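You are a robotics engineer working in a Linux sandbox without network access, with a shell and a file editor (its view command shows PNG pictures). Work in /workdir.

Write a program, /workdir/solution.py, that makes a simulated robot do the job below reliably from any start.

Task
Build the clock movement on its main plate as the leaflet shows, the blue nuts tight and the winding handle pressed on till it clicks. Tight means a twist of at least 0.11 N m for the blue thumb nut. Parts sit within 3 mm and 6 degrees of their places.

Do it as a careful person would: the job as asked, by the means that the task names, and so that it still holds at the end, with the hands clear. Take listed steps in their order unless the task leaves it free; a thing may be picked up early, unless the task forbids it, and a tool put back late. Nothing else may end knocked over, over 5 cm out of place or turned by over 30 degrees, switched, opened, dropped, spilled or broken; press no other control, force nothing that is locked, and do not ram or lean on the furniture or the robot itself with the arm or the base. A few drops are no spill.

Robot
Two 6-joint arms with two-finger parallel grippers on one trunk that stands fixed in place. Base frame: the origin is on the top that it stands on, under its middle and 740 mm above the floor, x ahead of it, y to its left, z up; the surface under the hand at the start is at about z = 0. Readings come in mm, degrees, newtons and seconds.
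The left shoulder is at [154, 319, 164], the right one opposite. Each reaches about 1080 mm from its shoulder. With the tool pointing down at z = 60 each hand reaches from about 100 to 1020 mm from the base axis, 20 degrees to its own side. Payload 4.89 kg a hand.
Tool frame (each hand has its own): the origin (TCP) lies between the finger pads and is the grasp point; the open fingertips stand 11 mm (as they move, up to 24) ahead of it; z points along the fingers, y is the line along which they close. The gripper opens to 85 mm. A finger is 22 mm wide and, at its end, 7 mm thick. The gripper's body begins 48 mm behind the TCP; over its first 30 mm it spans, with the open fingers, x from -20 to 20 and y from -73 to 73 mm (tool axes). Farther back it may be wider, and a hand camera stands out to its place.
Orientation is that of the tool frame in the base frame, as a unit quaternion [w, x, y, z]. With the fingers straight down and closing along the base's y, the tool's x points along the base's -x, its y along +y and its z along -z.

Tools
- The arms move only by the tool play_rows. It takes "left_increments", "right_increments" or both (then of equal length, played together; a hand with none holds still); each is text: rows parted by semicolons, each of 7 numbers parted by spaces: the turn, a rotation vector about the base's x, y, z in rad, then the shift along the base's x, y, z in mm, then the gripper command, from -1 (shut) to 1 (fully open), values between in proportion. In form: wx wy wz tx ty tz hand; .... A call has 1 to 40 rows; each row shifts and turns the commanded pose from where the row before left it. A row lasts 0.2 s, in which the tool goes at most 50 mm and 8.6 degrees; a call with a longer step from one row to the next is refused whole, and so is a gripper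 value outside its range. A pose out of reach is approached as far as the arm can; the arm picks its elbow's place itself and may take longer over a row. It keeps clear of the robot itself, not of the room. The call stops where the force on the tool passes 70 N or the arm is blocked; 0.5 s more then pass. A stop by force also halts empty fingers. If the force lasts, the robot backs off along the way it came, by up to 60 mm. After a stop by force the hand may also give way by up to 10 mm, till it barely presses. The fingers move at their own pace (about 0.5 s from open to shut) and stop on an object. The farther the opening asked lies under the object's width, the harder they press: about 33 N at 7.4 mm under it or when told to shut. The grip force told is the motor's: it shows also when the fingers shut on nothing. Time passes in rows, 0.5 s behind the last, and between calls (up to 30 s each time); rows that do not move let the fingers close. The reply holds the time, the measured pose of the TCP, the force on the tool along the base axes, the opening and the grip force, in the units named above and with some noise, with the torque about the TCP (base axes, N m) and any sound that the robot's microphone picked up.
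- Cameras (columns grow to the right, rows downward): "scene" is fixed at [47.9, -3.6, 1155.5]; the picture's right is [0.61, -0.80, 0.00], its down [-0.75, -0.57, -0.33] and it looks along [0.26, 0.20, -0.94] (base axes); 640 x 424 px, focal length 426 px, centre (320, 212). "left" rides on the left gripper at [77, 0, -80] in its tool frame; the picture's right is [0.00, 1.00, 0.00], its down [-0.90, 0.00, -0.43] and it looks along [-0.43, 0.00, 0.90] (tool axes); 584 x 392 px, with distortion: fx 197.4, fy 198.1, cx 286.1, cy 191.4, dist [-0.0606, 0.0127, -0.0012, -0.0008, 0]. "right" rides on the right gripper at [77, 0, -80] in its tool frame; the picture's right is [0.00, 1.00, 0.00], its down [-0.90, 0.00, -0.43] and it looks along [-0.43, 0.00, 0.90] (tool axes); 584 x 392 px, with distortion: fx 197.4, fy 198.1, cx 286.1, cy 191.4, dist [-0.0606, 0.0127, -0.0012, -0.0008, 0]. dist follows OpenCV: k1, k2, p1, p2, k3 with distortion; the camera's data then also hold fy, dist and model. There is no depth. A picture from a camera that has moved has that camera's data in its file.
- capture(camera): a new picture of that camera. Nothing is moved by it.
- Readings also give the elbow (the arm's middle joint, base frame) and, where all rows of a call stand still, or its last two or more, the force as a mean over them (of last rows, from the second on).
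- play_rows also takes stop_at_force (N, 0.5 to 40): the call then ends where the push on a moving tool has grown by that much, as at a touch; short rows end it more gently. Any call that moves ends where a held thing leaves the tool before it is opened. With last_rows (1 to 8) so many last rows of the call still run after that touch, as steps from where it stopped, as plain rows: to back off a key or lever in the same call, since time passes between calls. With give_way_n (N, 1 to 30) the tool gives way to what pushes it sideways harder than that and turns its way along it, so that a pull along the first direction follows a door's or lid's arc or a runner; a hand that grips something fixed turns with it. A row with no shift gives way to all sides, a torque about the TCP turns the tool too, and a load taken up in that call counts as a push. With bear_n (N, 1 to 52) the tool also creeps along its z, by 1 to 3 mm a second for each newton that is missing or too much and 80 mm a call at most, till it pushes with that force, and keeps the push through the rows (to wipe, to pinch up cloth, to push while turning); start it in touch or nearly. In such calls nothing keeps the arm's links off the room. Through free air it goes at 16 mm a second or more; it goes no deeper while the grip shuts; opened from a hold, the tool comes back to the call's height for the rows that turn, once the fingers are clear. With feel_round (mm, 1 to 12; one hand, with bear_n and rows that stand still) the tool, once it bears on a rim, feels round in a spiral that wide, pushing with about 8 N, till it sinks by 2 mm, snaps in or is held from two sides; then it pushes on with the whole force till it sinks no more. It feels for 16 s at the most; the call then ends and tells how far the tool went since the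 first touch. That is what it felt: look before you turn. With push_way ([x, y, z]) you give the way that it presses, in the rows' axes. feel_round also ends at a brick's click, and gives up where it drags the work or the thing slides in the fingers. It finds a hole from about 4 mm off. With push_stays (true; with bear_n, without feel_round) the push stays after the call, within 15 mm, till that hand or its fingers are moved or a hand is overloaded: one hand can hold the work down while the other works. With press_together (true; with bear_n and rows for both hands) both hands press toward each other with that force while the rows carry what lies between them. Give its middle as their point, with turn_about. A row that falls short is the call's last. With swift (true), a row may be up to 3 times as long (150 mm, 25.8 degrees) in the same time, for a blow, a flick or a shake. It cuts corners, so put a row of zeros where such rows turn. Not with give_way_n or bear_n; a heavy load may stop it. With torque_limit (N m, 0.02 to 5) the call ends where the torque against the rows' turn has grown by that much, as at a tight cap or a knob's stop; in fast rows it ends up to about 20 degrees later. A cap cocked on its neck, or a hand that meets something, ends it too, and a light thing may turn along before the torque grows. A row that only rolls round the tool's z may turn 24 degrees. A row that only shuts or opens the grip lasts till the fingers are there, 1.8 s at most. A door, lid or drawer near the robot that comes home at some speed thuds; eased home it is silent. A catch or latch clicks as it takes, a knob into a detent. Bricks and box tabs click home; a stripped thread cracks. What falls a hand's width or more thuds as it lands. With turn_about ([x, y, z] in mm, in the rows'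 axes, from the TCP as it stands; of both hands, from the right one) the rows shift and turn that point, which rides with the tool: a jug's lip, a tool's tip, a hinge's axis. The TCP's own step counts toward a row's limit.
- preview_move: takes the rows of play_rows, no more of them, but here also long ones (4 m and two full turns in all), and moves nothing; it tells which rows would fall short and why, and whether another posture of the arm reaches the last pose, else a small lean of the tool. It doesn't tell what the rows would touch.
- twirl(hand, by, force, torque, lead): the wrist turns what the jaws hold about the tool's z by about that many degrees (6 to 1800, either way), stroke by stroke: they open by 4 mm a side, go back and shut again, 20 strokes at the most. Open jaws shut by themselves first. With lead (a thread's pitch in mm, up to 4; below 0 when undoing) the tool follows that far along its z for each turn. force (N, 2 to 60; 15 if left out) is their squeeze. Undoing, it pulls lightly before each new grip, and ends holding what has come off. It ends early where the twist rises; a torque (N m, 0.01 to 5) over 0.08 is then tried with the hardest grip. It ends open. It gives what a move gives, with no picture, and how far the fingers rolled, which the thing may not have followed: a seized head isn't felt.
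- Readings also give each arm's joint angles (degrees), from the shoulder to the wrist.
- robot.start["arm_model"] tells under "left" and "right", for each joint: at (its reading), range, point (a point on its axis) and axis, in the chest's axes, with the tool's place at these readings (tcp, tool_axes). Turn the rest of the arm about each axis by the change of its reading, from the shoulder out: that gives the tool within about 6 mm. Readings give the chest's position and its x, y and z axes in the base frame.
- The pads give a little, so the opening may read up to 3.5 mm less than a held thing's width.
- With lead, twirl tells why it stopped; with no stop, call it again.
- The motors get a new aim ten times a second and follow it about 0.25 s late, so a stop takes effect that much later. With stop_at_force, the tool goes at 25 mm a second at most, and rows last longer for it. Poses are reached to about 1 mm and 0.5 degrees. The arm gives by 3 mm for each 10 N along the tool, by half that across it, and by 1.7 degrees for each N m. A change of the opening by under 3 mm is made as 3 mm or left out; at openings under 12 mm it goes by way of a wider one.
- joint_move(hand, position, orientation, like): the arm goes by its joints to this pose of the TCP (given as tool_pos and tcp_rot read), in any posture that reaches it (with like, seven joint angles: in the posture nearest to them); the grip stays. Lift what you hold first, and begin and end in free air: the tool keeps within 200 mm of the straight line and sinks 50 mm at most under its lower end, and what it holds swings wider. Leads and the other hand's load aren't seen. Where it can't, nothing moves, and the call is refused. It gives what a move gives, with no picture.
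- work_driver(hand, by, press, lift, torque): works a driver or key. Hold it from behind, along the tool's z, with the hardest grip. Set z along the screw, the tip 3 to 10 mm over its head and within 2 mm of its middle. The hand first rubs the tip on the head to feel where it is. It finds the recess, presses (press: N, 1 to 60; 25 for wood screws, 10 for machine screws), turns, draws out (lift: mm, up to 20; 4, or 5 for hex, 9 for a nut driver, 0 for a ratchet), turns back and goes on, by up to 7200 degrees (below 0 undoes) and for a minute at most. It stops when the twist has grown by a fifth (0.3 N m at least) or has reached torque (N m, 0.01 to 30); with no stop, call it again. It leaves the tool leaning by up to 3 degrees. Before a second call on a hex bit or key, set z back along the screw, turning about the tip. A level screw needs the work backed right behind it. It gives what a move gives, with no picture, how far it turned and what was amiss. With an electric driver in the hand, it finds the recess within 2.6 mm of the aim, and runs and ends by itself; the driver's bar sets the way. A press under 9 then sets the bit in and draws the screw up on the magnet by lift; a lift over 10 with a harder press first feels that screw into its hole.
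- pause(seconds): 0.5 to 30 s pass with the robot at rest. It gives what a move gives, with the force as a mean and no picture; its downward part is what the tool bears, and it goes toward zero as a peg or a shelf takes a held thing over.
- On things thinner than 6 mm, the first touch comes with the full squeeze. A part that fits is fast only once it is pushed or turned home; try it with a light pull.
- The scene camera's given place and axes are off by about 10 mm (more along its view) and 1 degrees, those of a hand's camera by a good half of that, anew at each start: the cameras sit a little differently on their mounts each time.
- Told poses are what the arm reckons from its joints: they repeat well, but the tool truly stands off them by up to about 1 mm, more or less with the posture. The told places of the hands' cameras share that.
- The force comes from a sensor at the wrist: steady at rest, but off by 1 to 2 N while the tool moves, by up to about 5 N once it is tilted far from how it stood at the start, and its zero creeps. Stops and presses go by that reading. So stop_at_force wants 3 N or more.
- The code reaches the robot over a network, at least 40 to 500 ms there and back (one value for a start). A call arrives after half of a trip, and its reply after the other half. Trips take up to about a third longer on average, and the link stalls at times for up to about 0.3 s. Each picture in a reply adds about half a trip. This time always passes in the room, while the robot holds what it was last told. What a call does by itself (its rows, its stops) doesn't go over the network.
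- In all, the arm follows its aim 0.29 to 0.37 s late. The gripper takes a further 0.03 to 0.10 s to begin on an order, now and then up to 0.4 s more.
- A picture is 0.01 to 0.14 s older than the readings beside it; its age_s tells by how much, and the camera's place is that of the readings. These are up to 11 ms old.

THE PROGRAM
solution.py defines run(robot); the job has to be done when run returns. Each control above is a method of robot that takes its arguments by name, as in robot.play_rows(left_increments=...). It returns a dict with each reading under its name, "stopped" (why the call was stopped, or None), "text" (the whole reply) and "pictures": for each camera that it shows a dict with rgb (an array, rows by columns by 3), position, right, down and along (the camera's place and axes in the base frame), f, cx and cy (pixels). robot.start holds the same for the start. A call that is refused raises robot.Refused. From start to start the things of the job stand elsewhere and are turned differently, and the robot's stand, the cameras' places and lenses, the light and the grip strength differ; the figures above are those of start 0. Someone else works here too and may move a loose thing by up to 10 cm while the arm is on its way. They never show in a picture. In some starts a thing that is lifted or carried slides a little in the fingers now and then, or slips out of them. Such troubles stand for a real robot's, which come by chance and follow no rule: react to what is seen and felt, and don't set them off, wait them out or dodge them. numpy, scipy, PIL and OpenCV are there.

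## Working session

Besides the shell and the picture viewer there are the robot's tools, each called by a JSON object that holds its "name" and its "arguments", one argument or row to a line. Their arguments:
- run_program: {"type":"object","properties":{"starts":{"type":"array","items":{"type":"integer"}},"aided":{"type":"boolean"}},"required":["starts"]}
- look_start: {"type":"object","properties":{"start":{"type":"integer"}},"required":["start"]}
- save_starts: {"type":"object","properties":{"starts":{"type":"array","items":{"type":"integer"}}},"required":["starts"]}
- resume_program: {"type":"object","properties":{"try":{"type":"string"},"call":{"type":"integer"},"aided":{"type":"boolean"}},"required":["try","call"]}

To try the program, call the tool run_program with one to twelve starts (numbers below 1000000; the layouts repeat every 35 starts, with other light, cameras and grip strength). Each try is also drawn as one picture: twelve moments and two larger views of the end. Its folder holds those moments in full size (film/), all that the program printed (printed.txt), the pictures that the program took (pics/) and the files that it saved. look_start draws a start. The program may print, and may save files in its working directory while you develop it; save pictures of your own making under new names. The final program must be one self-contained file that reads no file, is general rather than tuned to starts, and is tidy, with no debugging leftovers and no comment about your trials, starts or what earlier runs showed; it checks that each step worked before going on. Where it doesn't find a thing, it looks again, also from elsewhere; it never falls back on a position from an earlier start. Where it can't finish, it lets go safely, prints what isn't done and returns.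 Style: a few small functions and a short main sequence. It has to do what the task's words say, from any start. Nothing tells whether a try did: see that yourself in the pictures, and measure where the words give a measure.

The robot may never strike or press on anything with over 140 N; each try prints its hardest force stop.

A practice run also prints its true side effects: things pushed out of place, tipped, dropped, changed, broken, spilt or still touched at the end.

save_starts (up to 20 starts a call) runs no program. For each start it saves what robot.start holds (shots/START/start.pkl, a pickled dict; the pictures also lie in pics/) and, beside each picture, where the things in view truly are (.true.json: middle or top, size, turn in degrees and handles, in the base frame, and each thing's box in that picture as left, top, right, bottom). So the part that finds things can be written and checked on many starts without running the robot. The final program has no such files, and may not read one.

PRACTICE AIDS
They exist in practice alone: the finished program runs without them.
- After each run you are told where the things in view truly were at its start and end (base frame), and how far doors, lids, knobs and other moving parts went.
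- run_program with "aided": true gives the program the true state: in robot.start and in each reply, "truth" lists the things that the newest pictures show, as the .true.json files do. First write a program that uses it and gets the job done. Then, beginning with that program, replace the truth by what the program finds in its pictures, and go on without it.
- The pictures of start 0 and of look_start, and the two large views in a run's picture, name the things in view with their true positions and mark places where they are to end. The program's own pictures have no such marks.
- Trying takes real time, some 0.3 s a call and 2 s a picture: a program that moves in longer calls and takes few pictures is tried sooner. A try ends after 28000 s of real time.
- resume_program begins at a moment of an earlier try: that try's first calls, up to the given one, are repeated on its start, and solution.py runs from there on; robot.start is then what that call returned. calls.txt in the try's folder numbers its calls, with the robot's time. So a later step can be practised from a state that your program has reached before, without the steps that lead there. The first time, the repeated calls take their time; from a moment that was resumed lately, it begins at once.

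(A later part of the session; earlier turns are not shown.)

{"name": "run_program", "arguments": {
  "starts": [357,362,369,374,381,387]
}}

```text
start 357: the program ran to its end; ended at 2342 s after 1064 calls; force stops 0; side effects: none; picture: runs/056_start357/film.png
truly, at the start (base frame, mm): centre wheel middle [258.0, 258.0, 29.0], turned -90.0 degrees; third wheel middle [310.0, 352.0, 29.0], turned -2.0 degrees; fourth wheel middle [396.0, 345.0, 29.0], turned -81.0 degrees; escape wheel middle [306.0, 190.0, 21.0], turned -135.0 degrees; pallet fork middle [465.0, 390.0, 29.0], turned 117.0 degrees; balance wheel middle [162.0, 190.0, 21.0], turned -124.0 degrees; ratchet wheel middle [281.0, 408.0, 10.0], turned -140.0 degrees; barrel bridge middle [337.0, -199.0, 20.0], turned -93.0 degrees; train bridge middle [171.0, -211.0, 20.0], turned -93.0 degrees; brass pillar middle [283.0, -95.0, 22.0], turned -180.0 degrees; brass pillar middle [441.0, 47.0, 30.0], turned -136.0 degrees; brass pillar middle [359.0, 43.0, 28.0], turned -142.0 degrees; brass pillar middle [271.0, -40.0, 28.0], turned 35.0 degrees; blue thumb nut middle [209.0, 103.0, 9.0], turned 83.0 degrees; blue thumb nut middle [492.0, 2.0, 15.0], turned -179.0 degrees; blue thumb nut middle [375.0, 122.0, 7.0], turned 155.0 degrees
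truly, at the end (base frame, mm): mainspring barrel middle [284.0, 128.0, 49.0], turned -141.0 degrees; centre wheel middle [304.0, 100.0, 49.0], turned -66.0 degrees; third wheel middle [286.0, 74.0, 49.0], turned -54.0 degrees; fourth wheel middle [310.0, 60.0, 49.0], turned -23.0 degrees; escape wheel middle [314.0, 36.0, 49.0], turned -132.0 degrees; pallet fork middle [291.0, 20.0, 49.0], turned 35.0 degrees; balance wheel middle [273.0, 7.0, 49.0], turned 175.0 degrees; ratchet wheel middle [284.0, 128.0, 80.0], turned -121.0 degrees; barrel bridge middle [296.0, 129.0, 72.0], turned -90.0 degrees; train bridge middle [280.0, 32.0, 72.0], turned -90.0 degrees; brass pillar middle [302.0, -17.0, 48.0], turned 124.0 degrees; brass pillar middle [247.0, 80.0, 48.0], turned 179.0 degrees; brass pillar middle [342.0, 106.0, 48.0], turned -111.0 degrees; brass pillar middle [251.0, 156.0, 48.0], turned 65.0 degrees; blue thumb nut middle [302.0, -17.0, 81.0], turned 61.0 degrees; blue thumb nut middle [247.0, 80.0, 81.0], turned 137.0 degrees
Trying again: the way was cut short: stopped in row 11 (left hand): the held thing left the tool; the commanded pose is now the measured one.
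Trying again: the grip on the nut missed.
Trying again: the way was cut short: stopped in row 18 (left hand): the held thing left the tool; the commanded pose is now the measured one.
Trying again: the grip on the handle missed.
Trying again: the handle is not where it was thought to be.
Trying again: the handle is not where it was thought to be.
Trying again: the handle is not where it was thought to be.
Trying again: the handle is not where it was thought to be.
Trying again: the handle is not where it was thought to be.
Trying again: the handle is not where it was thought to be.
Trying again: the handle is not where it was thought to be.
Trying again: the handle is not where it was thought to be.
Trying again: the handle is not where it was thought to be.
Trying again: the handle is not where it was thought to be.
Trying again: the handle is not where it was thought to be.
Trying again: the handle is not where it was thought to be.
Trying again: the handle is not where it was thought to be.
Trying again: the handle is not where it was thought to be.
Stopped: the handle could not be fitted. Not fitted: handle.

start 362: the program ran to its end; ended at 2151 s after 963 calls; force stops 0; side effects: none; picture: runs/056_start362/film.png
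truly, at the start (base frame, mm): mainspring barrel middle [236.0, 214.0, 29.0], turned 79.0 degrees; centre wheel middle [171.0, -30.0, 21.0], turned 95.0 degrees; third wheel middle [309.0, 105.0, 19.0], turned 66.0 degrees; fourth wheel middle [78.0, 90.0, 21.0], turned -14.0 degrees; escape wheel middle [396.0, 153.0, 29.0], turned -2.0 degrees; pallet fork middle [300.0, 282.0, 29.0], turned -109.0 degrees; balance wheel middle [362.0, -116.0, 27.0], turned 89.0 degrees; ratchet wheel middle [245.0, 122.0, 14.0], turned -138.0 degrees; barrel bridge middle [385.0, -259.0, 20.0], turned -91.0 degrees; train bridge middle [219.0, -278.0, 20.0], turned -91.0 degrees; brass pillar middle [523.0, 291.0, 22.0], turned -164.0 degrees; brass pillar middle [370.0, 82.0, 22.0], turned -60.0 degrees; brass pillar middle [507.0, 64.0, 22.0], turned 176.0 degrees; brass pillar middle [454.0, -27.0, 30.0], turned -173.0 degrees; blue thumb nut middle [487.0, -67.0, 15.0], turned 174.0 degrees; blue thumb nut middle [111.0, -76.0, 7.0], turned 47.0 degrees
truly, at the end (base frame, mm): mainspring barrel middle [284.0, 28.0, 49.0], turned 65.0 degrees; centre wheel middle [304.0, 0.0, 49.0], turned 124.0 degrees; third wheel middle [286.0, -26.0, 49.0], turned 13.0 degrees; fourth wheel middle [310.0, -40.0, 49.0], turned 21.0 degrees; escape wheel middle [314.0, -64.0, 49.0], turned -86.0 degrees; pallet fork middle [291.0, -80.0, 49.0], turned 35.0 degrees; balance wheel middle [273.0, -93.0, 49.0], turned 132.0 degrees; ratchet wheel middle [284.0, 28.0, 80.0], turned -110.0 degrees; barrel bridge middle [296.0, 29.0, 72.0], turned -91.0 degrees; train bridge middle [280.0, -68.0, 72.0], turned -90.0 degrees; brass pillar middle [247.0, -20.0, 48.0], turned -174.0 degrees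; brass pillar middle [302.0, -117.0, 48.0], turned 130.0 degrees; brass pillar middle [342.0, 6.0, 48.0], turned 159.0 degrees; brass pillar middle [251.0, 56.0, 48.0], turned 171.0 degrees; blue thumb nut middle [247.0, -20.0, 81.0], turned 176.0 degrees; blue thumb nut middle [342.0, 6.0, 81.0], turned 158.0 degrees
Trying again: the way was cut short: stopped in row 8 (left hand): the held thing left the tool; the commanded pose is now the measured one.
Trying again: the pillar would not go on its pin.
The movement is built.

start 369: the program ran to its end; ended at 2227 s after 975 calls; force stops 0; side effects: none; picture: runs/056_start369/film.png
truly, at the start (base frame, mm): mainspring barrel middle [346.0, 241.0, 29.0], turned 26.0 degrees; centre wheel middle [28.0, 241.0, 21.0], turned 138.0 degrees; third wheel middle [299.0, 47.0, 21.0], turned 19.0 degrees; fourth wheel middle [14.0, 103.0, 21.0], turned 123.0 degrees; escape wheel middle [481.0, 308.0, 21.0], turned -161.0 degrees; pallet fork middle [444.0, 147.0, 29.0], turned -88.0 degrees; balance wheel middle [82.0, -47.0, 21.0], turned -168.0 degrees; ratchet wheel middle [185.0, 192.0, 14.0], turned -79.0 degrees; barrel bridge middle [385.0, -298.0, 20.0], turned -79.0 degrees; train bridge middle [226.0, -350.0, 20.0], turned -79.0 degrees; brass pillar middle [461.0, 26.0, 22.0], turned 1.0 degrees; brass pillar middle [309.0, -68.0, 28.0], turned -22.0 degrees; brass pillar middle [324.0, -34.0, 22.0], turned 42.0 degrees; brass pillar middle [411.0, 9.0, 30.0], turned -175.0 degrees; blue thumb nut middle [116.0, -120.0, 7.0], turned -152.0 degrees; blue thumb nut middle [334.0, -191.0, 9.0], turned -93.0 degrees
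truly, at the end (base frame, mm): mainspring barrel middle [234.0, -22.0, 49.0], turned 11.0 degrees; centre wheel middle [254.0, -50.0, 49.0], turned 156.0 degrees; third wheel middle [236.0, -76.0, 49.0], turned -20.0 degrees; fourth wheel middle [260.0, -90.0, 49.0], turned 140.0 degrees; escape wheel middle [265.0, -114.0, 49.0], turned 6.0 degrees; pallet fork middle [242.0, -130.0, 49.0], turned 36.0 degrees; balance wheel middle [223.0, -143.0, 49.0], turned -106.0 degrees; ratchet wheel middle [234.0, -22.0, 80.0], turned -66.0 degrees; barrel bridge middle [246.0, -21.0, 72.0], turned -90.0 degrees; train bridge middle [230.0, -118.0, 72.0], turned -90.0 degrees; brass pillar middle [252.0, -167.0, 48.0], turned -16.0 degrees; brass pillar middle [201.0, 6.0, 48.0], turned -22.0 degrees; brass pillar middle [292.0, -44.0, 48.0], turned -3.0 degrees; brass pillar middle [197.0, -70.0, 48.0], turned -161.0 degrees; blue thumb nut middle [201.0, 6.0, 81.0], turned -90.0 degrees; blue thumb nut middle [252.0, -167.0, 81.0], turned 138.0 degrees
Trying again: the nut is not where it was thought to be.
The movement is built.

start 374: the program ran to its end; ended at 2706 s after 1150 calls; force stops 0; side effects: none; picture: runs/056_start374/film.png
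truly, at the start (base frame, mm): mainspring barrel middle [257.0, 285.0, 29.0], turned 109.0 degrees; centre wheel middle [327.0, 143.0, 29.0], turned -19.0 degrees; third wheel middle [202.0, -16.0, 16.0], turned 91.0 degrees; fourth wheel middle [333.0, 306.0, 21.0], turned -173.0 degrees; escape wheel middle [527.0, 234.0, 21.0], turned -91.0 degrees; pallet fork middle [468.0, 266.0, 29.0], turned 42.0 degrees; balance wheel middle [156.0, 113.0, 21.0], turned -92.0 degrees; ratchet wheel middle [337.0, 230.0, 14.0], turned -12.0 degrees; barrel bridge middle [399.0, -296.0, 20.0], turned -93.0 degrees; train bridge middle [232.0, -308.0, 20.0], turned -93.0 degrees; brass pillar middle [189.0, -89.0, 22.0], turned -16.0 degrees; brass pillar middle [481.0, -85.0, 30.0], turned -45.0 degrees; brass pillar middle [126.0, -60.0, 22.0], turned 147.0 degrees; brass pillar middle [363.0, -173.0, 22.0], turned 166.0 degrees; blue thumb nut middle [72.0, 213.0, 7.0], turned -128.0 degrees; blue thumb nut middle [385.0, -101.0, 9.0], turned -95.0 degrees
truly, at the end (base frame, mm): mainspring barrel middle [284.0, 28.0, 49.0], turned 93.0 degrees; centre wheel middle [304.0, 0.0, 49.0], turned 23.0 degrees; third wheel middle [286.0, -26.0, 49.0], turned 38.0 degrees; fourth wheel middle [310.0, -40.0, 49.0], turned -114.0 degrees; escape wheel middle [314.0, -64.0, 49.0], turned -68.0 degrees; pallet fork middle [292.0, -80.0, 49.0], turned 35.0 degrees; balance wheel middle [273.0, -93.0, 49.0], turned -139.0 degrees; ratchet wheel middle [284.0, 28.0, 80.0], turned -24.0 degrees; barrel bridge middle [297.0, 28.0, 72.0], turned -90.0 degrees; train bridge middle [280.0, -68.0, 72.0], turned -90.0 degrees; brass pillar middle [251.0, 56.0, 48.0], turned 25.0 degrees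; brass pillar middle [247.0, -20.0, 48.0], turned -67.0 degrees; brass pillar middle [342.0, 6.0, 48.0], turned 88.0 degrees; brass pillar middle [302.0, -117.0, 48.0], turned 124.0 degrees; blue thumb nut middle [342.0, 6.0, 81.0], turned 70.0 degrees; blue thumb nut middle [302.0, -117.0, 81.0], turned -155.0 degrees
Trying again: the way was cut short: stopped in row 7 (right hand): the held thing left the tool; the commanded pose is now the measured one.
Trying again: the way was cut short: stopped in row 7 (right hand): the held thing left the tool; the commanded pose is now the measured one.
Trying again: the grip on the handle missed.
Trying again: the way was cut short: stopped in row 9 (right hand): the held thing left the tool; the commanded pose is now the measured one.
Trying again: the way was cut short: stopped in row 11 (right hand): the held thing left the tool; the commanded pose is now the measured one.
The movement is built.

start 381: the program ran to its end; ended at 2178 s after 927 calls; force stops 0; side effects: none; picture: runs/056_start381/film.png
truly, at the start (base frame, mm): mainspring barrel middle [502.0, 371.0, 28.0], turned 124.0 degrees; centre wheel middle [108.0, 195.0, 21.0], turned 60.0 degrees; third wheel middle [346.0, 193.0, 21.0], turned -41.0 degrees; fourth wheel middle [437.0, 262.0, 29.0], turned -28.0 degrees; escape wheel middle [282.0, 180.0, 27.0], turned 11.0 degrees; pallet fork middle [496.0, 258.0, 21.0], turned 2.0 degrees; balance wheel middle [148.0, 284.0, 21.0], turned 119.0 degrees; ratchet wheel middle [286.0, 272.0, 14.0], turned -151.0 degrees; barrel bridge middle [424.0, -148.0, 20.0], turned -88.0 degrees; brass pillar middle [172.0, 212.0, 22.0], turned 165.0 degrees; brass pillar middle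 [373.0, 121.0, 22.0], turned 57.0 degrees; brass pillar middle [464.0, 71.0, 30.0], turned 150.0 degrees; brass pillar middle [170.0, 66.0, 22.0], turned 167.0 degrees; blue thumb nut middle [184.0, 137.0, 7.0], turned 69.0 degrees; blue thumb nut middle [89.0, -17.0, 7.0], turned -70.0 degrees; blue thumb nut middle [388.0, 41.0, 7.0], turned 44.0 degrees
truly, at the end (base frame, mm): mainspring barrel middle [284.0, 128.0, 49.0], turned 81.0 degrees; centre wheel middle [304.0, 100.0, 49.0], turned 72.0 degrees; third wheel middle [286.0, 74.0, 49.0], turned -100.0 degrees; fourth wheel middle [310.0, 60.0, 49.0], turned 51.0 degrees; escape wheel middle [315.0, 36.0, 49.0], turned 20.0 degrees; pallet fork middle [291.0, 20.0, 49.0], turned 34.0 degrees; balance wheel middle [273.0, 7.0, 49.0], turned 60.0 degrees; ratchet wheel middle [284.0, 128.0, 80.0], turned -144.0 degrees; barrel bridge middle [297.0, 129.0, 72.0], turned -90.0 degrees; train bridge middle [280.0, 32.0, 72.0], turned -90.0 degrees; brass pillar middle [342.0, 106.0, 48.0], turned 135.0 degrees; brass pillar middle [247.0, 80.0, 48.0], turned 25.0 degrees; brass pillar middle [251.0, 156.0, 48.0], turned -160.0 degrees; blue thumb nut middle [247.0, 80.0, 81.0], turned -100.0 degrees; blue thumb nut middle [302.0, -17.0, 81.0], turned -74.0 degrees; blue thumb nut middle [342.0, 106.0, 81.0], turned 78.0 degrees
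The movement is built.

start 387: the program ran to its end; ended at 2429 s after 1021 calls; force stops 0; side effects: none; picture: runs/056_start387/film.png
truly, at the start (base frame, mm): mainspring barrel middle [411.0, 404.0, 27.0], turned -13.0 degrees; centre wheel middle [261.0, 192.0, 21.0], turned 104.0 degrees; third wheel middle [170.0, 215.0, 21.0], turned 6.0 degrees; fourth wheel middle [452.0, 251.0, 29.0], turned -171.0 degrees; escape wheel middle [529.0, 433.0, 21.0], turned -179.0 degrees; pallet fork middle [206.0, 67.0, 21.0], turned -58.0 degrees; balance wheel middle [315.0, 273.0, 29.0], turned -151.0 degrees; ratchet wheel middle [484.0, 335.0, 14.0], turned 175.0 degrees; barrel bridge middle [422.0, -167.0, 20.0], turned -86.0 degrees; train bridge middle [258.0, -200.0, 20.0], turned -86.0 degrees; brass pillar middle [458.0, 168.0, 30.0], turned 48.0 degrees; brass pillar middle [449.0, 36.0, 30.0], turned 32.0 degrees; brass pillar middle [318.0, 191.0, 22.0], turned -136.0 degrees; brass pillar middle [281.0, -34.0, 28.0], turned -69.0 degrees; blue thumb nut middle [385.0, 186.0, 9.0], turned -102.0 degrees; blue thumb nut middle [403.0, 57.0, 15.0], turned -85.0 degrees
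truly, at the end (base frame, mm): mainspring barrel middle [284.0, 128.0, 49.0], turned -79.0 degrees; centre wheel middle [304.0, 100.0, 49.0], turned 114.0 degrees; third wheel middle [286.0, 74.0, 49.0], turned -53.0 degrees; fourth wheel middle [310.0, 60.0, 49.0], turned -95.0 degrees; escape wheel middle [314.0, 36.0, 49.0], turned 5.0 degrees; pallet fork middle [291.0, 20.0, 49.0], turned 34.0 degrees; balance wheel middle [272.0, 7.0, 49.0], turned -137.0 degrees; ratchet wheel middle [284.0, 128.0, 80.0], turned 158.0 degrees; barrel bridge middle [296.0, 129.0, 72.0], turned -90.0 degrees; train bridge middle [280.0, 31.0, 72.0], turned -90.0 degrees; brass pillar middle [247.0, 80.0, 48.0], turned 50.0 degrees; brass pillar middle [342.0, 106.0, 48.0], turned -76.0 degrees; brass pillar middle [251.0, 156.0, 48.0], turned 20.0 degrees; blue thumb nut middle [302.0, -17.0, 81.0], turned 28.0 degrees; blue thumb nut middle [251.0, 156.0, 81.0], turned -70.0 degrees; blue thumb nut middle [342.0, 106.0, 81.0], turned 88.0 degrees
The movement is built.
```

```bash
cd /workdir; ls runs | tail -8; ls runs/056_start357 | head; cat runs/056_start357/printed.txt | head -80; wc -l runs/056_start357/calls.txt; ls runs/056_start357/pics | tail -30
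```

```text
054_start7
055_start7
056_start357
056_start362
056_start369
056_start374
056_start381
056_start387
calls.txt
film
film.png
pics
printed.txt
solution.py
Trying again: the way was cut short: stopped in row 11 (left hand): the held thing left the tool; the commanded pose is now the measured one.
Trying again: the grip on the nut missed.
Trying again: the way was cut short: stopped in row 18 (left hand): the held thing left the tool; the commanded pose is now the measured one.
Trying again: the grip on the handle missed.
Trying again: the handle is not where it was thought to be.
Trying again: the handle is not where it was thought to be.
Trying again: the handle is not where it was thought to be.
Trying again: the handle is not where it was thought to be.
Trying again: the handle is not where it was thought to be.
Trying again: the handle is not where it was thought to be.
Trying again: the handle is not where it was thought to be.
Trying again: the handle is not where it was thought to be.
Trying again: the handle is not where it was thought to be.
Trying again: the handle is not where it was thought to be.
Trying again: the handle is not where it was thought to be.
Trying again: the handle is not where it was thought to be.
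Trying again: the handle is not where it was thought to be.
Trying again: the handle is not where it was thought to be.
Stopped: the handle could not be fitted. Not fitted: handle.
1064 runs/056_start357/calls.txt
920_left.json
920_left.png
923_left.json
923_left.png
926_left.json
926_left.png
931_left.json
931_left.png
942_left.json
942_left.png
950_left.json
950_left.png
953_left.json
953_left.png
956_left.json
956_left.png
959_left.json
959_left.png
964_left.json
964_left.png
972_left.json
972_left.png
984_left.json
984_left.png
987_left.json
987_left.png
990_left.json
990_left.png
995_left.json
995_left.png
```

```bash
cd /workdir; cat src/55_survey.py; cat src/50_cell.py
```

```text
# ---------------------------------------------------------------- looking round


def find_plate(cell):
    for x, y, yaw in ((260, -100, 0), (330, 50, 180), (300, -280, 90), (300, 250, 0)):
        for view in cell.look_at(np.array([x + 70.0, y, 0]), 320, yaw):
            plate = spot_plate(view)
            if plate:
                return plate
    raise Trouble("the main plate was not found")


def measure_plate(cell):
    """Calibrates the working hand's camera on the plate; returns the plate's pose for that hand, and the pictures."""
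    views = []
    for height in (100, 125, 80):
        for x, y, yaw, tilt in ((-45, 0, -80, 0), (0, 0, -30, 25), (45, 10, 0, 0), (-45, -10, 30, 0),
                                (45, 0, 80, 0), (0, 0, 120, 25), (0, 0, 170, 0)):
            views += cell.look_at(cell.plate((x, y, PLATE_TOP)), height, yaw, tilt)
        if len(views) > 3:
            plate = calibrate(cell.hand, cell.plate, views)
            if edge_support(PLATE, plate, views, spacing=3) > 0.45:
                return plate, views
    raise Trouble(f"the {cell.hand.side} camera could not be set on the main plate")


def bench_views(cell, columns=(-330, -200, -70, 70, 240), rows=(-170, 10, 180)):
    """Pictures of those stretches of the bench that lie handier for the working hand than for the other."""
    views = []
    for row, y in enumerate(rows):
        for column, x in enumerate(columns[::1 if row % 2 else -1]):
            target = cell.plate((x, y, 0))
            if cell.by_ease(target)[0] is cell.hand:
                views += cell.look_at(target, 140, (0, 90, 170, -90)[(column + 2 * row) % 4])
    return views


def missing(cell):
    """The kinds, with repeats, that are neither built in nor known to lie anywhere."""
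    known = collections.Counter(part.kind for part in cell.parts + cell.built)
    return list((collections.Counter(KINDS[name] for name, *_ in STEPS) - known).elements())


def take_stock(cell, views, grid, hunches=()):
    """Looks for the missing parts in the views, and for the hunches anew; brings the list of parts up to date."""
    cell.parts = [Part(part.kind, part.pose) for part in cell.parts if part not in hunches]
    loose, built = ([solid for part in parts for solid in part.solids] for parts in (cell.parts, cell.built))
    grey = [solid for solid in cell.main_plate if solid.colour == STEEL]
    coloured = [solid for solid in cell.main_plate if solid.colour != STEEL]
    for view in views:
        view.explain_grey(grey + cell.furniture[-2:])
        view.explain(coloured + view.own_hand + cell.furniture[:-2] + cell.body, 2.5)
        view.explain(loose + built)
    screens = cell.main_plate[1:3] + built + cell.body + cell.furniture[-1:]
    found = discover(missing(cell), views, grid, screens, hunches)
    cell.parts += found
    return found


def inspect(cell, place, height=65, yaws=(-110, 0, 110), hunches=()):
    """Takes a close look round the place; returns the parts found there afresh."""
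    views = [view for yaw in yaws for view in cell.look_at(place, height, yaw)]
    hunches = [*hunches, *(part for part in cell.parts if np.linalg.norm((part.middle - place)[:2]) < 45)]
    if len(views) < 2:
        return []
    found = take_stock(cell, views, cell.floor.around(place, 150), hunches)
    cell.floor.note_pegs(views, place, [solid for part in cell.parts for solid in part.solids])
    return found


def movement_views(cell, place):
    """Pictures from all round a place in the movement, with the fingers out of the way."""
    cell.hand.grip(85)
    return [view for yaw in range(-150, 180, 60) for view in cell.look_at(np.r_[place[:2], 50], 75, yaw)]


def look_over(cell):
    """Checks what is built but not yet fastened. From the first part that is gone, the steps are to be done again."""
    views = [] if any(part.kind.name == "nut" for part in cell.built) else movement_views(cell, cell.plate.p)
    cell.is_disturbed = False
    for count, part in enumerate(cell.built if len(views) > 2 else ()):
        screens = [solid for other in cell.built if other is not part for solid in other.solids]
        if edge_support(part.kind.shape, part.pose, views, screens) < 0.33:
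            print(f"The {part.kind.name} has come off its seat.")
            cell.parts, cell.built = cell.parts + cell.built[count + 1:], cell.built[:count]
            return


def look_inside(cell, kind, place):
    """If a part of this kind is missing, looks whether it lies in the movement near the place."""
    if kind in missing(cell) and distance(cell.main_plate, place * (1, 1, 0)) < 40:
        views = movement_views(cell, place)
        known = cell.main_plate + [solid for part in cell.parts + cell.built for solid in part.solids]
        if len(views) > 3:
            part = Part(kind, Rummage(kind, views, place, known).best_pose()).fit(views, known)
            cell.parts += [part] * (part.support > 0.5)


def follow_up(cell, views, count):
    """While parts are missing, looks closely at what the views show but nothing explains."""
    looked = []
    for spot in hot_spots(views, cell.floor.grid) if missing(cell) else ():
        is_new = distance(cell.furniture, spot) > 0 and all(np.linalg.norm(spot - other) > 50 for other in looked)
        if missing(cell) and len(looked) < count and is_new:
            cell.use(cell.by_ease(spot)[0])
            inspect(cell, spot)
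            looked.append(spot)


def survey(cell):
    """Finds the plate, sets both cameras on it, and finds the boards and the parts."""
    left, right = cell.hands
    cell.spread()
    cell.use(left)
    cell.set_plate(find_plate(cell))
    plate, views = measure_plate(cell)
    cell.set_plate(plate)
    views += bench_views(cell)
    cell.use(right)
    plate, more = measure_plate(cell)
    right.offset = cell.plate.p - plate.p
    views += more + bench_views(cell)
    cell.floor = Floor(cell.plate, views)
    cell.furniture[-1] = easel(spot_leaflet(cell.plate, views), 215)
    take_stock(cell, views, cell.floor.grid)
    cell.floor.pegs = [peg for peg in cell.floor.pegs
                       if all(distance(part.solids, peg.pose.p + 5 * UP) > 12 for part in cell.parts)]
    follow_up(cell, views, 5)


def locate(cell, kind):
    """The loose parts of this kind. While none is known, it searches the whole bench from new places."""
    for shift in (0, 50):
        if all(part.kind is not kind for part in cell.parts):
            views = []
            for hand in sorted(cell.hands, key=lambda hand: hand is not cell.hand):
                cell.use(hand)
                views += bench_views(cell, range(shift - 370, 600, 150), range(shift - 250, 300, 160))
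            take_stock(cell, views, cell.floor.grid, cell.parts)
            follow_up(cell, views, 8)
            for x in (-55, 0, 55):
                look_inside(cell, kind, cell.plate((x, 0, 0)))
    return [part for part in cell.parts if part.kind is kind]
# ---------------------------------------------------------------- getting about

TRAVEL = 170.0
STAND = [drum(106, 0, 40), block((-50, 50), (-30, 30), (40, 95)), block((-140, 76), (-28, 28), (92, 108)),
         bar((-20, 0, 100), (-140, 0, 1000), 44, 44, normal=unit((15, 0, 2)))]


def easel(foot, half_width):
    return block((-half_width, half_width), (0, 300), (-150, 0)).moved(foot @ Pose(R=turn(AHEAD, 60)))


def furniture(plate):
    """The two walls, the neighbouring kit, the bench's edge, and the room within which the two leaflets stand."""
    return placed([block((628, 1500), (-1500, 1500), (0, 2000)), block((-1500, 1500), (436, 1500), (0, 2000)),
                   block((-1000, -425), (-120, 230), (0, 100)), block((-600, 600), (-900, -308), (-2, 0)),
                   easel(Pose((-660, 238, 0)), 240), easel(Pose((0, 235, 0)), 250)], plate)


@functools.cache
def hand_skin(opening):
    """Points on the fingers' ends, and sparser ones on the rest of the hand."""
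    solids = gripper(opening)
    return skin(solids[:4], 2.5), skin(solids[4:], 7)


def raised(pose, height=TRAVEL):
    return pose + UP * max(0.0, height - pose.p[2])


def viewpoints(target, height, yaw, tilt=0.0):
    """Tool poses from which the camera sees the target, those nearest to the wish first."""
    choices = itertools.product(range(-180, 180, 20), (0, -0.5, 0.5, -1, 1, -1.6, 1.6), (0, 25, 60, 110, 180))
    for swerve, aside, extra in sorted(choices, key=lambda c: abs(c[0]) / 50 + abs(c[1]) * 1.5 + c[2] / 50):
        axes = downward(yaw + swerve, -tilt)
        far = height + extra
        yield Pose(target + axes @ (0.4 * (far + 80) - 77, aside * far, -far), axes)


class Cell:
    """Both hands, of which one works while the other is parked, and all they must keep clear of."""

    def __init__(self, robot):
        self.hands = Hand(robot, "left"), Hand(robot, "right")
        self.hand = self.hands[1]
        self.body = STAND + [drum(156, 0, 235, at=hand.linkage.foot[:2]) for hand in self.hands]
        self.plate = self.floor = self.last_seen = None
        self.furniture, self.main_plate = [], []
        self.parts, self.built, self.failures, self.is_disturbed = [], [], [], False

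    def set_plate(self, plate):
        self.plate, self.furniture, self.main_plate = plate, furniture(plate), placed(PLATE, plate)
        self.last_seen = plate.p

    def spread(self):
        """Brings each arm to its own side, first the one that stands farther in."""
        for self.hand in sorted(self.hands, key=lambda hand: -hand.linkage.posture(hand.pose)[0]):
            self.go(self.hand.linkage.tool(READY))
        self.hand = self.hands[1]

    def park(self):
        if not all(self.go(self.hand.linkage.tool(posture)) for posture in (RAISED, PARKED)):
            raise Trouble(f"the {self.hand.side} arm could not be parked")

    def use(self, hand):
        if hand is not self.hand:
            self.park()
            self.hand = hand

    def by_ease(self, point):
        """The hands, the one that works more easily at this point first."""
        return sorted(self.hands, key=lambda hand: abs(np.linalg.norm((point - hand.linkage.foot)[:2]) - 540))

    def obstacles(self, but=None):
        parts = [solid for part in self.parts + self.built if part is not but for solid in part.solids]
        return self.main_plate + parts + (self.floor.pegs if self.floor else [])

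    def arm_fits(self, hand, tool, obstacles=(), spare=12):
        links = hand.linkage.links(hand.linkage.posture(tool), spare)
        if links is None:
            return False
        centres, radii = links[:, :3], links[:, 3]
        return (all((solid.distance(centres) > radii + spare).all() for solid in self.furniture)
                and all((solid.distance(centres) > radii + 6).all() for solid in nearby(obstacles, centres, 70))
                and (centres[:, 2] > radii + 15).all())

    def clearance(self, hand, tool, opening, obstacles, rises=(0,)):
        """How far the hand stays from everything at this pose and so far above it; negative where it cannot be."""
        fingers, rest = (tool(points) for points in hand_skin(round(opening)))
        if rest[:, 2].min() < 13 or not self.arm_fits(hand, tool, obstacles):
            return -1.0
        fixed = self.furniture + self.body
        return min(gap(np.vstack([fingers + rise * UP for rise in rises]), obstacles), gap(rest, obstacles, 19) - 4,
                   gap(fingers, fixed, 17) - 2, gap(rest, fixed, 22) - 7)

    def skim(self, poses):
        """The poses at the least heights at which the hand and its load pass well over everything on the bench."""
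        load = self.hand.load
        points = np.vstack([load.pose(load.kind.skin), *hand_skin(round(self.hand.width))])[::5]
        bounds, heights = np.array([solid.bounds for solid in self.obstacles()]), []
        for pose in poses:
            places = pose(points)[:, None]
            over = ((places[..., :2] > bounds[:, :2] - 18) & (places[..., :2] < bounds[:, 3:5] + 18)).all(-1)
            heights.append(pose.p[2] + 12 + (np.where(over, bounds[:, 5], 12) - places[..., 2]).max())
        return [Pose((*pose.p[:2], z), pose.R) for pose, z in zip(poses, ndimage.maximum_filter1d(heights, 3))]

    def crossings(self, goal):
        """Ways across to over the goal. A load is kept low where that can be done, so that it cannot fall far."""
        hand, obstacles = self.hand, self.obstacles()
        start, end = raised(hand.pose), raised(goal)
        if hand.holds and hand.pose.p[2] < TRAVEL:
            low = self.skim(hand.linkage.arc(start, end, 25))
            if all(self.clearance(hand, pose, hand.width, obstacles) > 0.5 for pose in low):
                yield low
        azimuth, radius, *_, roll = (hand.linkage.posture(start) + hand.linkage.posture(end)) / 2
        detours = [hand.linkage.tool((min(azimuth, most), max(radius, 400), height, 90, 90, roll))
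                   for most in (35, 10) for height in (450, 600, 800)]
        spare = 12 if self.arm_fits(hand, start) else -3
        for stops in [(start, end)] + [(start, detour, end) for detour in detours]:
            across = [pose for a, b in zip(stops, stops[1:]) for pose in hand.linkage.arc(a, b)[1:]]
            if all(self.arm_fits(hand, pose, spare=spare) for pose in across):
                yield [start, *across]

    def route(self, goal, onward=()):
        """Poses that lead up, over and down to the goal, from where the onward ones can follow; or None."""
        for across in self.crossings(goal):
            stops = [self.hand.pose, *across, goal]
            poses = stops[:1] + [pose for a, b in zip(stops, stops[1:]) for pose in line(a, b, 49.5)[1:]]
            if self.hand.allows([*poses, *onward]):
                return poses
        return None

    def go(self, goal, onward=()):
        """Moves there if there is a way; tells whether there was."""
        poses = self.route(goal, onward)
        if poses and (self.hand.follow(poses) or np.linalg.norm(self.hand.pose.p - goal.p) > 6):
            raise Trouble(f"the way was cut short: {self.hand.reply['stopped']}")
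        return poses is not None

    def rise(self):
        """Raises the hand, by way of a step toward the plate where it is too near the robot to go straight up."""
        start = self.hand.pose
        for shift in (0, 15, 40, 80):
            step = shift * unit((self.plate.p - start.p) * (1, 1, 0)) if shift else 0
            poses = line(start, start + step, 15) + line(start + step, raised(start) + 2 * step, 15)[1:]
            if self.hand.allows(poses):
                self.hand.follow(poses)
                return

    def look_at(self, target, height, yaw, tilt=0.0):
        """A list with one picture of the target, empty if the working hand finds no viewpoint."""
        hand, obstacles = self.hand, self.obstacles()
        free = (pose for pose in viewpoints(target, height, yaw, tilt)
                if self.clearance(hand, pose, max(hand.opening, hand.width), obstacles) > 12)
        return [hand.look()] if any(self.go(pose) for pose in itertools.islice(free, 8)) else []
```

```bash
cd /workdir; cat src/70_build.py src/90_main.py
```

```text
# ---------------------------------------------------------------- handling the parts

NUT_TORQUE, NUT_LEAD, MOST_PRESS = 0.16, 1.5, 48.0


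def reachable_plan(cell, part, seat):
    """The working hand's first plan whose two ends the robot agrees to, or None."""
    refused = []
    for plan in itertools.islice(plans(cell, cell.hand, part, seat), 60):
        for tool in (part.pose @ plan.grip.tool, plan.goal @ plan.grip.tool):
            if any(np.abs(tool.step_to(other)).max() < 0.01 for other in refused):
                break
            if not cell.route(tool):
                refused.append(tool)
                cell.failures.append((cell.hand, tool))
                break
        else:
            return plan
        if len(refused) > 12:
            break
    return None


def look_closely(cell, part):
    """The part as it now shows. One that has just been found inside the movement cannot be seen any better."""
    if part.views and part.is_fallen_in():
        return part
    seen = [other for other in inspect(cell, part.middle)
            if other.kind is part.kind and np.linalg.norm(other.middle - part.middle) < 25]
    if not seen:
        raise Trouble(f"the {part.kind.name} is not where it was thought to be")
    return min(seen, key=lambda other: np.linalg.norm(other.middle - part.middle))


def approach(cell, parts, seat):
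    """Picks a part and a hand, and looks closely; returns the part as it is seen, and a plan or None."""
    parts = sorted([part for part in parts if part.is_in_movement()] or parts,
                   key=lambda part: (not part.is_upright, np.linalg.norm(part.middle - cell.hand.pose.p)))
    plan = next(filter(None, (best_plan(cell, part, seat) for part in parts)), None)
    part = plan.part if plan else parts[0]
    cell.use(plan.hand if plan else cell.by_ease(part.middle)[0])
    cell.last_seen = part.middle
    part = look_closely(cell, part)
    return part, reachable_plan(cell, part, seat)


def go_over(cell, tool, height):
    if not cell.go(tool + height * UP, [tool]):
        cell.failures.append((cell.hand, tool))
        raise Trouble("no way was found")


def take(cell, part, grip):
    """Grips the part, after a last look at it from right above."""
    hand, name = cell.hand, part.kind.name
    hand.opening = grip.opening
    go_over(cell, part.pose @ grip.tool, HOVER)
    view = hand.look()
    seen = Part(part.kind, part.pose).fit(part.views + [view], part.screens, (2, 1.5))
    in_sight = len(visible_edges(view, seen.solids, part.screens)[0]) > 25
    if in_sight and edge_support(part.kind.shape, seen.pose, [view], part.screens) < 0.45 * seen.support:
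        cell.failures.append((hand, part.pose @ grip.tool))
        raise Trouble(f"the {name} is no longer where it was")
    part.pose += seen.middle - part.middle
    goal = part.pose @ grip.tool
    hand.settle(goal + 18 * UP)
    hand.lower(goal.p[2])
    x, _, z, _, lean, _ = Pose().step_to(goal.inverse() @ hand.pose)
    if hand.pose.p[2] - goal.p[2] < 3:
        hand.grip(0)
    if not hand.holds or abs(hand.width - grip.width) > grip.doubt:
        cell.failures.append((hand, goal))
        hand.grip(grip.opening)
        raise Trouble(f"the grip on the {name} missed")
    cell.parts.remove(part)
    hand.last_sound = ""
    hand.load = Part(part.kind, (grip.tool @ Pose().nudged(np.array([x, 0, z, 0, lean, 0]))).inverse())


def lift_clear(cell, part):
    """Lifts the load off its place. Out of the movement it is drawn slowly, and put back if it catches."""
    hand, start = cell.hand, cell.hand.pose
    cell.is_disturbed |= part.is_fallen_in()
    if not part.is_fallen_in():
        hand.lift(24)
    elif hand.slide(raised(start, TRAVEL + 5), 5, stop_at_force=10):
        cell.failures.append((hand, start))
        free_hand(cell)
        raise Trouble(f"the {part.kind.name} did not come out of the movement")


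def check_load(hand, view):
    """Notes how the view shows the load in the fingers, where it may have slid or turned; tells if it shows well."""
    kind, pads = hand.load.kind, Pose((0, 0, fingertip(hand.width) - 5))
    if not hand.holds:
        raise Trouble(f"the {kind.name} slipped out")
    shape, tool = placed(hand.load.solids, pads.inverse()), hand.pose @ pads
    slack, fits = (1, 0.5, 0.03, 1e-4, 1e-4, 1e-4 if kind.is_round else 0.01), []
    for drop, lean in (*itertools.product(np.arange(3, 14, 1.5), [0]), *itertools.product((0, 5), range(-27, 28, 9))):
        pose = fit_edges(shape, tool @ Pose((0, 0, drop), turn(ASIDE, lean)), [view], slack, (3, 2, 1.5), axes=tool.R)
        fits.append((edge_support(shape, pose, [view]) - 0.11 * bool(drop) - 0.16 * bool(lean), pose))
    support, pose = max(fits, key=lambda item: item[0])
    hand.load.pose = hand.pose.inverse() @ pose @ pads.inverse() @ hand.load.pose
    return support > 0.3


def let_go(hand, width, play):
    hand.grip(width + 5)
    hand.grip(width + play)


def put_down(cell, place):
    """Sets the load down on the bench in this pose."""
    hand, load = cell.hand, cell.hand.load
    go_over(cell, place @ load.pose.inverse(), 20)
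    check_load(hand, hand.look())
    goal = place @ load.pose.inverse()
    hand.settle(goal + 10 * UP)
    hand.lower(goal.p[2] - 3, slowly=13, force=3.5)
    cell.parts.append(Part(load.kind, hand.pose @ load.pose))
    if 30 < place.tilt < 80:  # it will lean on the fingers, which must neither catch in its spokes nor tip it back
        hand.grip(hand.width + 5)
        back = hand.pose + (40 * unit(hand.pose.axis * (-1, -1, 0)) + 12 * UP)
        if cell.clearance(hand, back, hand.width, cell.obstacles(but=cell.parts[-1])) > 0:
            hand.slide(back, 4)
    else:
        let_go(hand, hand.width, 12)
    hand.lift(30)


def set_aside(cell, plan):
    """Puts the load down on any free spot, or else where it came from."""
    hand = cell.hand
    grip = plan.grip._replace(tool=hand.load.pose.inverse())
    across, _, down = (plan.goal @ grip.tool).R[2]
    spots = free_spots(cell, hand, plan.part, cell.hands)
    places = Planner(cell, hand, plan.part).set_downs(grip, np.degrees(np.arctan2(across, -down)), spots)
    for place in [place for _, place in itertools.islice(places, 3)] + [plan.part.pose]:
        if hand.holds:
            with contextlib.suppress(Trouble):
                put_down(cell, place)


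def as_seen(cell, view, seat, screens):
    """The seat's pose by where this view shows the plate."""
    screens = screens + [solid for part in cell.built for solid in part.solids]
    plate = fit_edges(PLATE, cell.plate, [view], (2, 2, 1, 1e-5, 1e-5, 0.003), (3, 2, 1.5, 1.5), screens, 2)
    return plate @ cell.plate.inverse() @ seat


def slide_on(hand, seated, entry):
    """Lowers the load over its pin; the heights are the tool's, at the seat and where the pin is met."""
    for _ in range(3):
        if hand.pose.p[2] < entry - 4 or not hand.lower(max(entry - 5, seated - 2), slowly=9):
            hand.lower(seated - 2, force=6)
        if hand.holds and hand.pose.p[2] > seated + 2.5:
            free = hand.push
            hand.play(STILL + STILL[:1], bear_n=8, feel_round=5)
            hand.ease_off(free)
        if not hand.holds:
            raise Trouble(f"the {hand.load.kind.name} slipped out")
        if hand.pose.p[2] < seated + 2.5:
            return
    raise Trouble(f"the {hand.load.kind.name} would not go on its pin")


def put_on(cell, seat, entry):
    """Brings the load over its pin and lowers it as far as it goes."""
    hand, load, rise = cell.hand, cell.hand.load, entry - seat.p[2]
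    go_over(cell, seat @ load.pose.inverse(), rise + 12)
    view = hand.look()
    if not check_load(hand, view) or (hand.pose @ load.pose).tilt > 5:
        raise Trouble(f"the {load.kind.name} has turned in the fingers")
    goal = as_seen(cell, view, seat, placed(load.solids, hand.pose)) @ load.pose.inverse()
    hand.settle(goal + (rise + 4) * UP)
    if load.kind.name == "nut":
        hand.lower(goal.p[2], slowly=15)
    else:
        slide_on(hand, goal.p[2], goal.p[2] + rise)


def tighten(hand):
    """Turns the nut until the twist is reached. The jaws end open, and wider than its head if they had hold of it."""
    for _ in range(6):
        hand.reply = hand.robot.twirl(hand=hand.side, by=900, force=15, torque=NUT_TORQUE, lead=NUT_LEAD)
        hand.opening = hand.width
        if hand.width < 21:
            break
        if "torque asked" in (hand.reply["stopped"] or ""):
            return
    raise Trouble("the nut did not come tight")


def press_home(hand):
    free = hand.push
    for _ in range(30):
        if "snap" not in hand.last_sound and hand.push - free < MOST_PRESS:
            hand.play([np.r_[0, 0, -1.5, 0, 0, 0], *STILL])
    hand.ease_off(free)
    if "snap" not in hand.last_sound:
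        raise Trouble("the handle did not click")


FASTENINGS = {"nut": tighten, "handle": press_home}


def sits_right(cell, kind, seat):
    """Whether a look from above shows the part on its seat, rather than higher on its pin or turned."""
    view, screens = cell.hand.look(), [solid for part in cell.built for solid in part.solids]
    seat = as_seen(cell, view, seat, placed(kind.shape, seat))
    right = [seat + height * UP for height in range(-2, 3)]
    wrong = [seat + height * UP for height in (*range(4, 12), *range(12, 45, 2))]
    wrong += [seat @ Pose(R=turn(UP, yaw)) for yaw in range(-35, 36, 7) if yaw and kind.name == "fork"]
    best, other = (max(edge_support(kind.shape, pose, [view], screens) for pose in poses) for poses in (right, wrong))
    return best > max(0.33, (0.87 if kind.name == "pillar" else 0.97) * other)


def look_on_pin(cell, kind, seat):
    """The parts of this kind that a close look shows on the seat's pin, at any height."""
    hunches = [Part(kind, seat @ Pose(height * UP, turn(UP, yaw))) for height in range(0, 40, 6)
               for yaw in (range(0, 360, 20) if kind.name == "fork" and not height else [0])]
    return [part for part in inspect(cell, seat(kind.middle), hunches=hunches)
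            if part.kind is kind and np.linalg.norm(seat.local(part.pose.p)[:2]) < 3]


def confirm(cell, kind, seat):
    """Counts the part as built in if it shows on its seat, at a glance or else at a close look."""
    if not sits_right(cell, kind, seat):
        seated = [part for part in look_on_pin(cell, kind, seat) if abs(part.pose.p[2] - seat.p[2]) < 2.2
                  and (kind.name != "fork" or angle(part.pose.R[:, 0], seat.R[:, 0]) < 3.5)]
        if not seated:
            raise Trouble(f"the {kind.name} does not show on its seat")
        cell.parts.remove(seated[0])
    cell.built.append(Part(kind, seat))


def carry_out(cell, plan, entry):
    """Takes the part, and puts it down or builds it in as planned."""
    hand, kind = cell.hand, plan.part.kind
    take(cell, plan.part, plan.grip)
    try:
        if kind.name not in FASTENINGS or np.linalg.norm((plan.part.pose.p - plan.goal.p)[:2]) > 2.5:
            lift_clear(cell, plan.part)
            if not plan.is_seat:
                return put_down(cell, plan.goal)
            put_on(cell, plan.goal, entry)
        if kind.name in FASTENINGS:
            FASTENINGS[kind.name](hand)
    except Trouble:
        cell.last_seen = hand.pose.p
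        if hand.holds:
            set_aside(cell, plan)
        raise
    cell.last_seen = plan.goal(kind.middle)
    let_go(hand, plan.grip.width, 6)
    hand.lift(30)
    confirm(cell, kind, plan.goal)


def shove(cell, part):
    """Pushes the part a little way with the shut fingers."""
    hand = cell.hand
    free_hand(cell)
    hand.grip(0)
    for _, (start, end) in itertools.islice(Planner(cell, hand, part).shoves(), 8):
        if cell.go(start + HOVER * UP, [start, end]):
            hand.settle(start + 18 * UP)
            cell.failures.append((hand, start))
            if not hand.lower(start.p[2]):
                hand.slide(end, 3, stop_at_force=8)
                part.pose, part.views = part.pose + (hand.pose.p - start.p), []
            hand.slide(hand.pose + (4 * unit(start.p - end.p) + 4 * UP))
            return hand.lift(40)


def make_room(cell, part):
    """Moves a neighbour of the part away, or else the part itself."""
    neighbours = [other for other in cell.parts if other is not part and distance(other.solids, part.middle) < 50]
    plan = approach(cell, neighbours, None)[1] if any(best_plan(cell, other, None) for other in neighbours) else None
    if plan:
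        carry_out(cell, plan, None)
    else:
        shove(cell, part)


def free_hand(cell):
    """Opens and raises the hand. What it still holds is first lowered onto whatever is under it."""
    hand = cell.hand
    if hand.holds:
        hand.lower(0)
    hand.grip(max(hand.opening, hand.width + 8))
    cell.rise()


def recover(cell, kind, seat):
    """Frees the hand; if a part has gone missing, looks on the seat's pin and round where it last was."""
    free_hand(cell)
    cell.parts = [part for part in cell.parts if not part.is_fallen_in()]
    if kind in missing(cell) and np.linalg.norm((cell.last_seen - seat(kind.middle))[:2]) < 40:
        look_on_pin(cell, kind, seat)
    if missing(cell):
        inspect(cell, cell.last_seen * (1, 1, 0), 140, (-135, -45, 45, 135))
        look_inside(cell, kind, cell.last_seen)


def strays(cell, kind):
    """A list with the latest part, if any, that is of another kind and has to come out of the movement first."""
    return [part for name, *_ in STEPS for part in cell.parts
            if part.kind.name == name != kind.name and part.is_in_movement()][-1:]


def fit_part(cell, name, seat, entry):
    """Brings a part of this kind to its seat, standing it up or making room round it first where that is needed."""
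    kind, seat, count, mishaps = KINDS[name], cell.plate @ seat, len(cell.built), 0
    for _ in range(18):
        try:
            if mishaps:
                recover(cell, kind, seat)
            parts = strays(cell, kind) or locate(cell, kind)
            if not parts:
                break
            part, plan = approach(cell, parts, seat if parts[0].kind is kind else None)
            if plan and (mishaps < 4 or plan.is_seat):
                carry_out(cell, plan, entry)
            elif not mishaps:
                raise Trouble(f"no grip on the {name} was found")
            else:
                make_room(cell, part)
            if len(cell.built) > count:
                return
            mishaps = 0
        except (Trouble, cell.hand.robot.Refused) as trouble:
            print(f"Trying again: {trouble}.")
            mishaps += 1
    raise Trouble(f"the {name} could not be fitted")
def run(robot):
    cell = Cell(robot)
    try:
        survey(cell)
        while len(cell.built) < len(STEPS):
            fit_part(cell, *STEPS[len(cell.built)])
            if cell.is_disturbed:
                look_over(cell)
        print("The movement is built.")
    except Exception as error:
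        print(f"Stopped: {error}. Not fitted: {', '.join(name for name, *_ in STEPS[len(cell.built):])}.")
    with contextlib.suppress(Trouble):
        free_hand(cell)
        cell.park()
```

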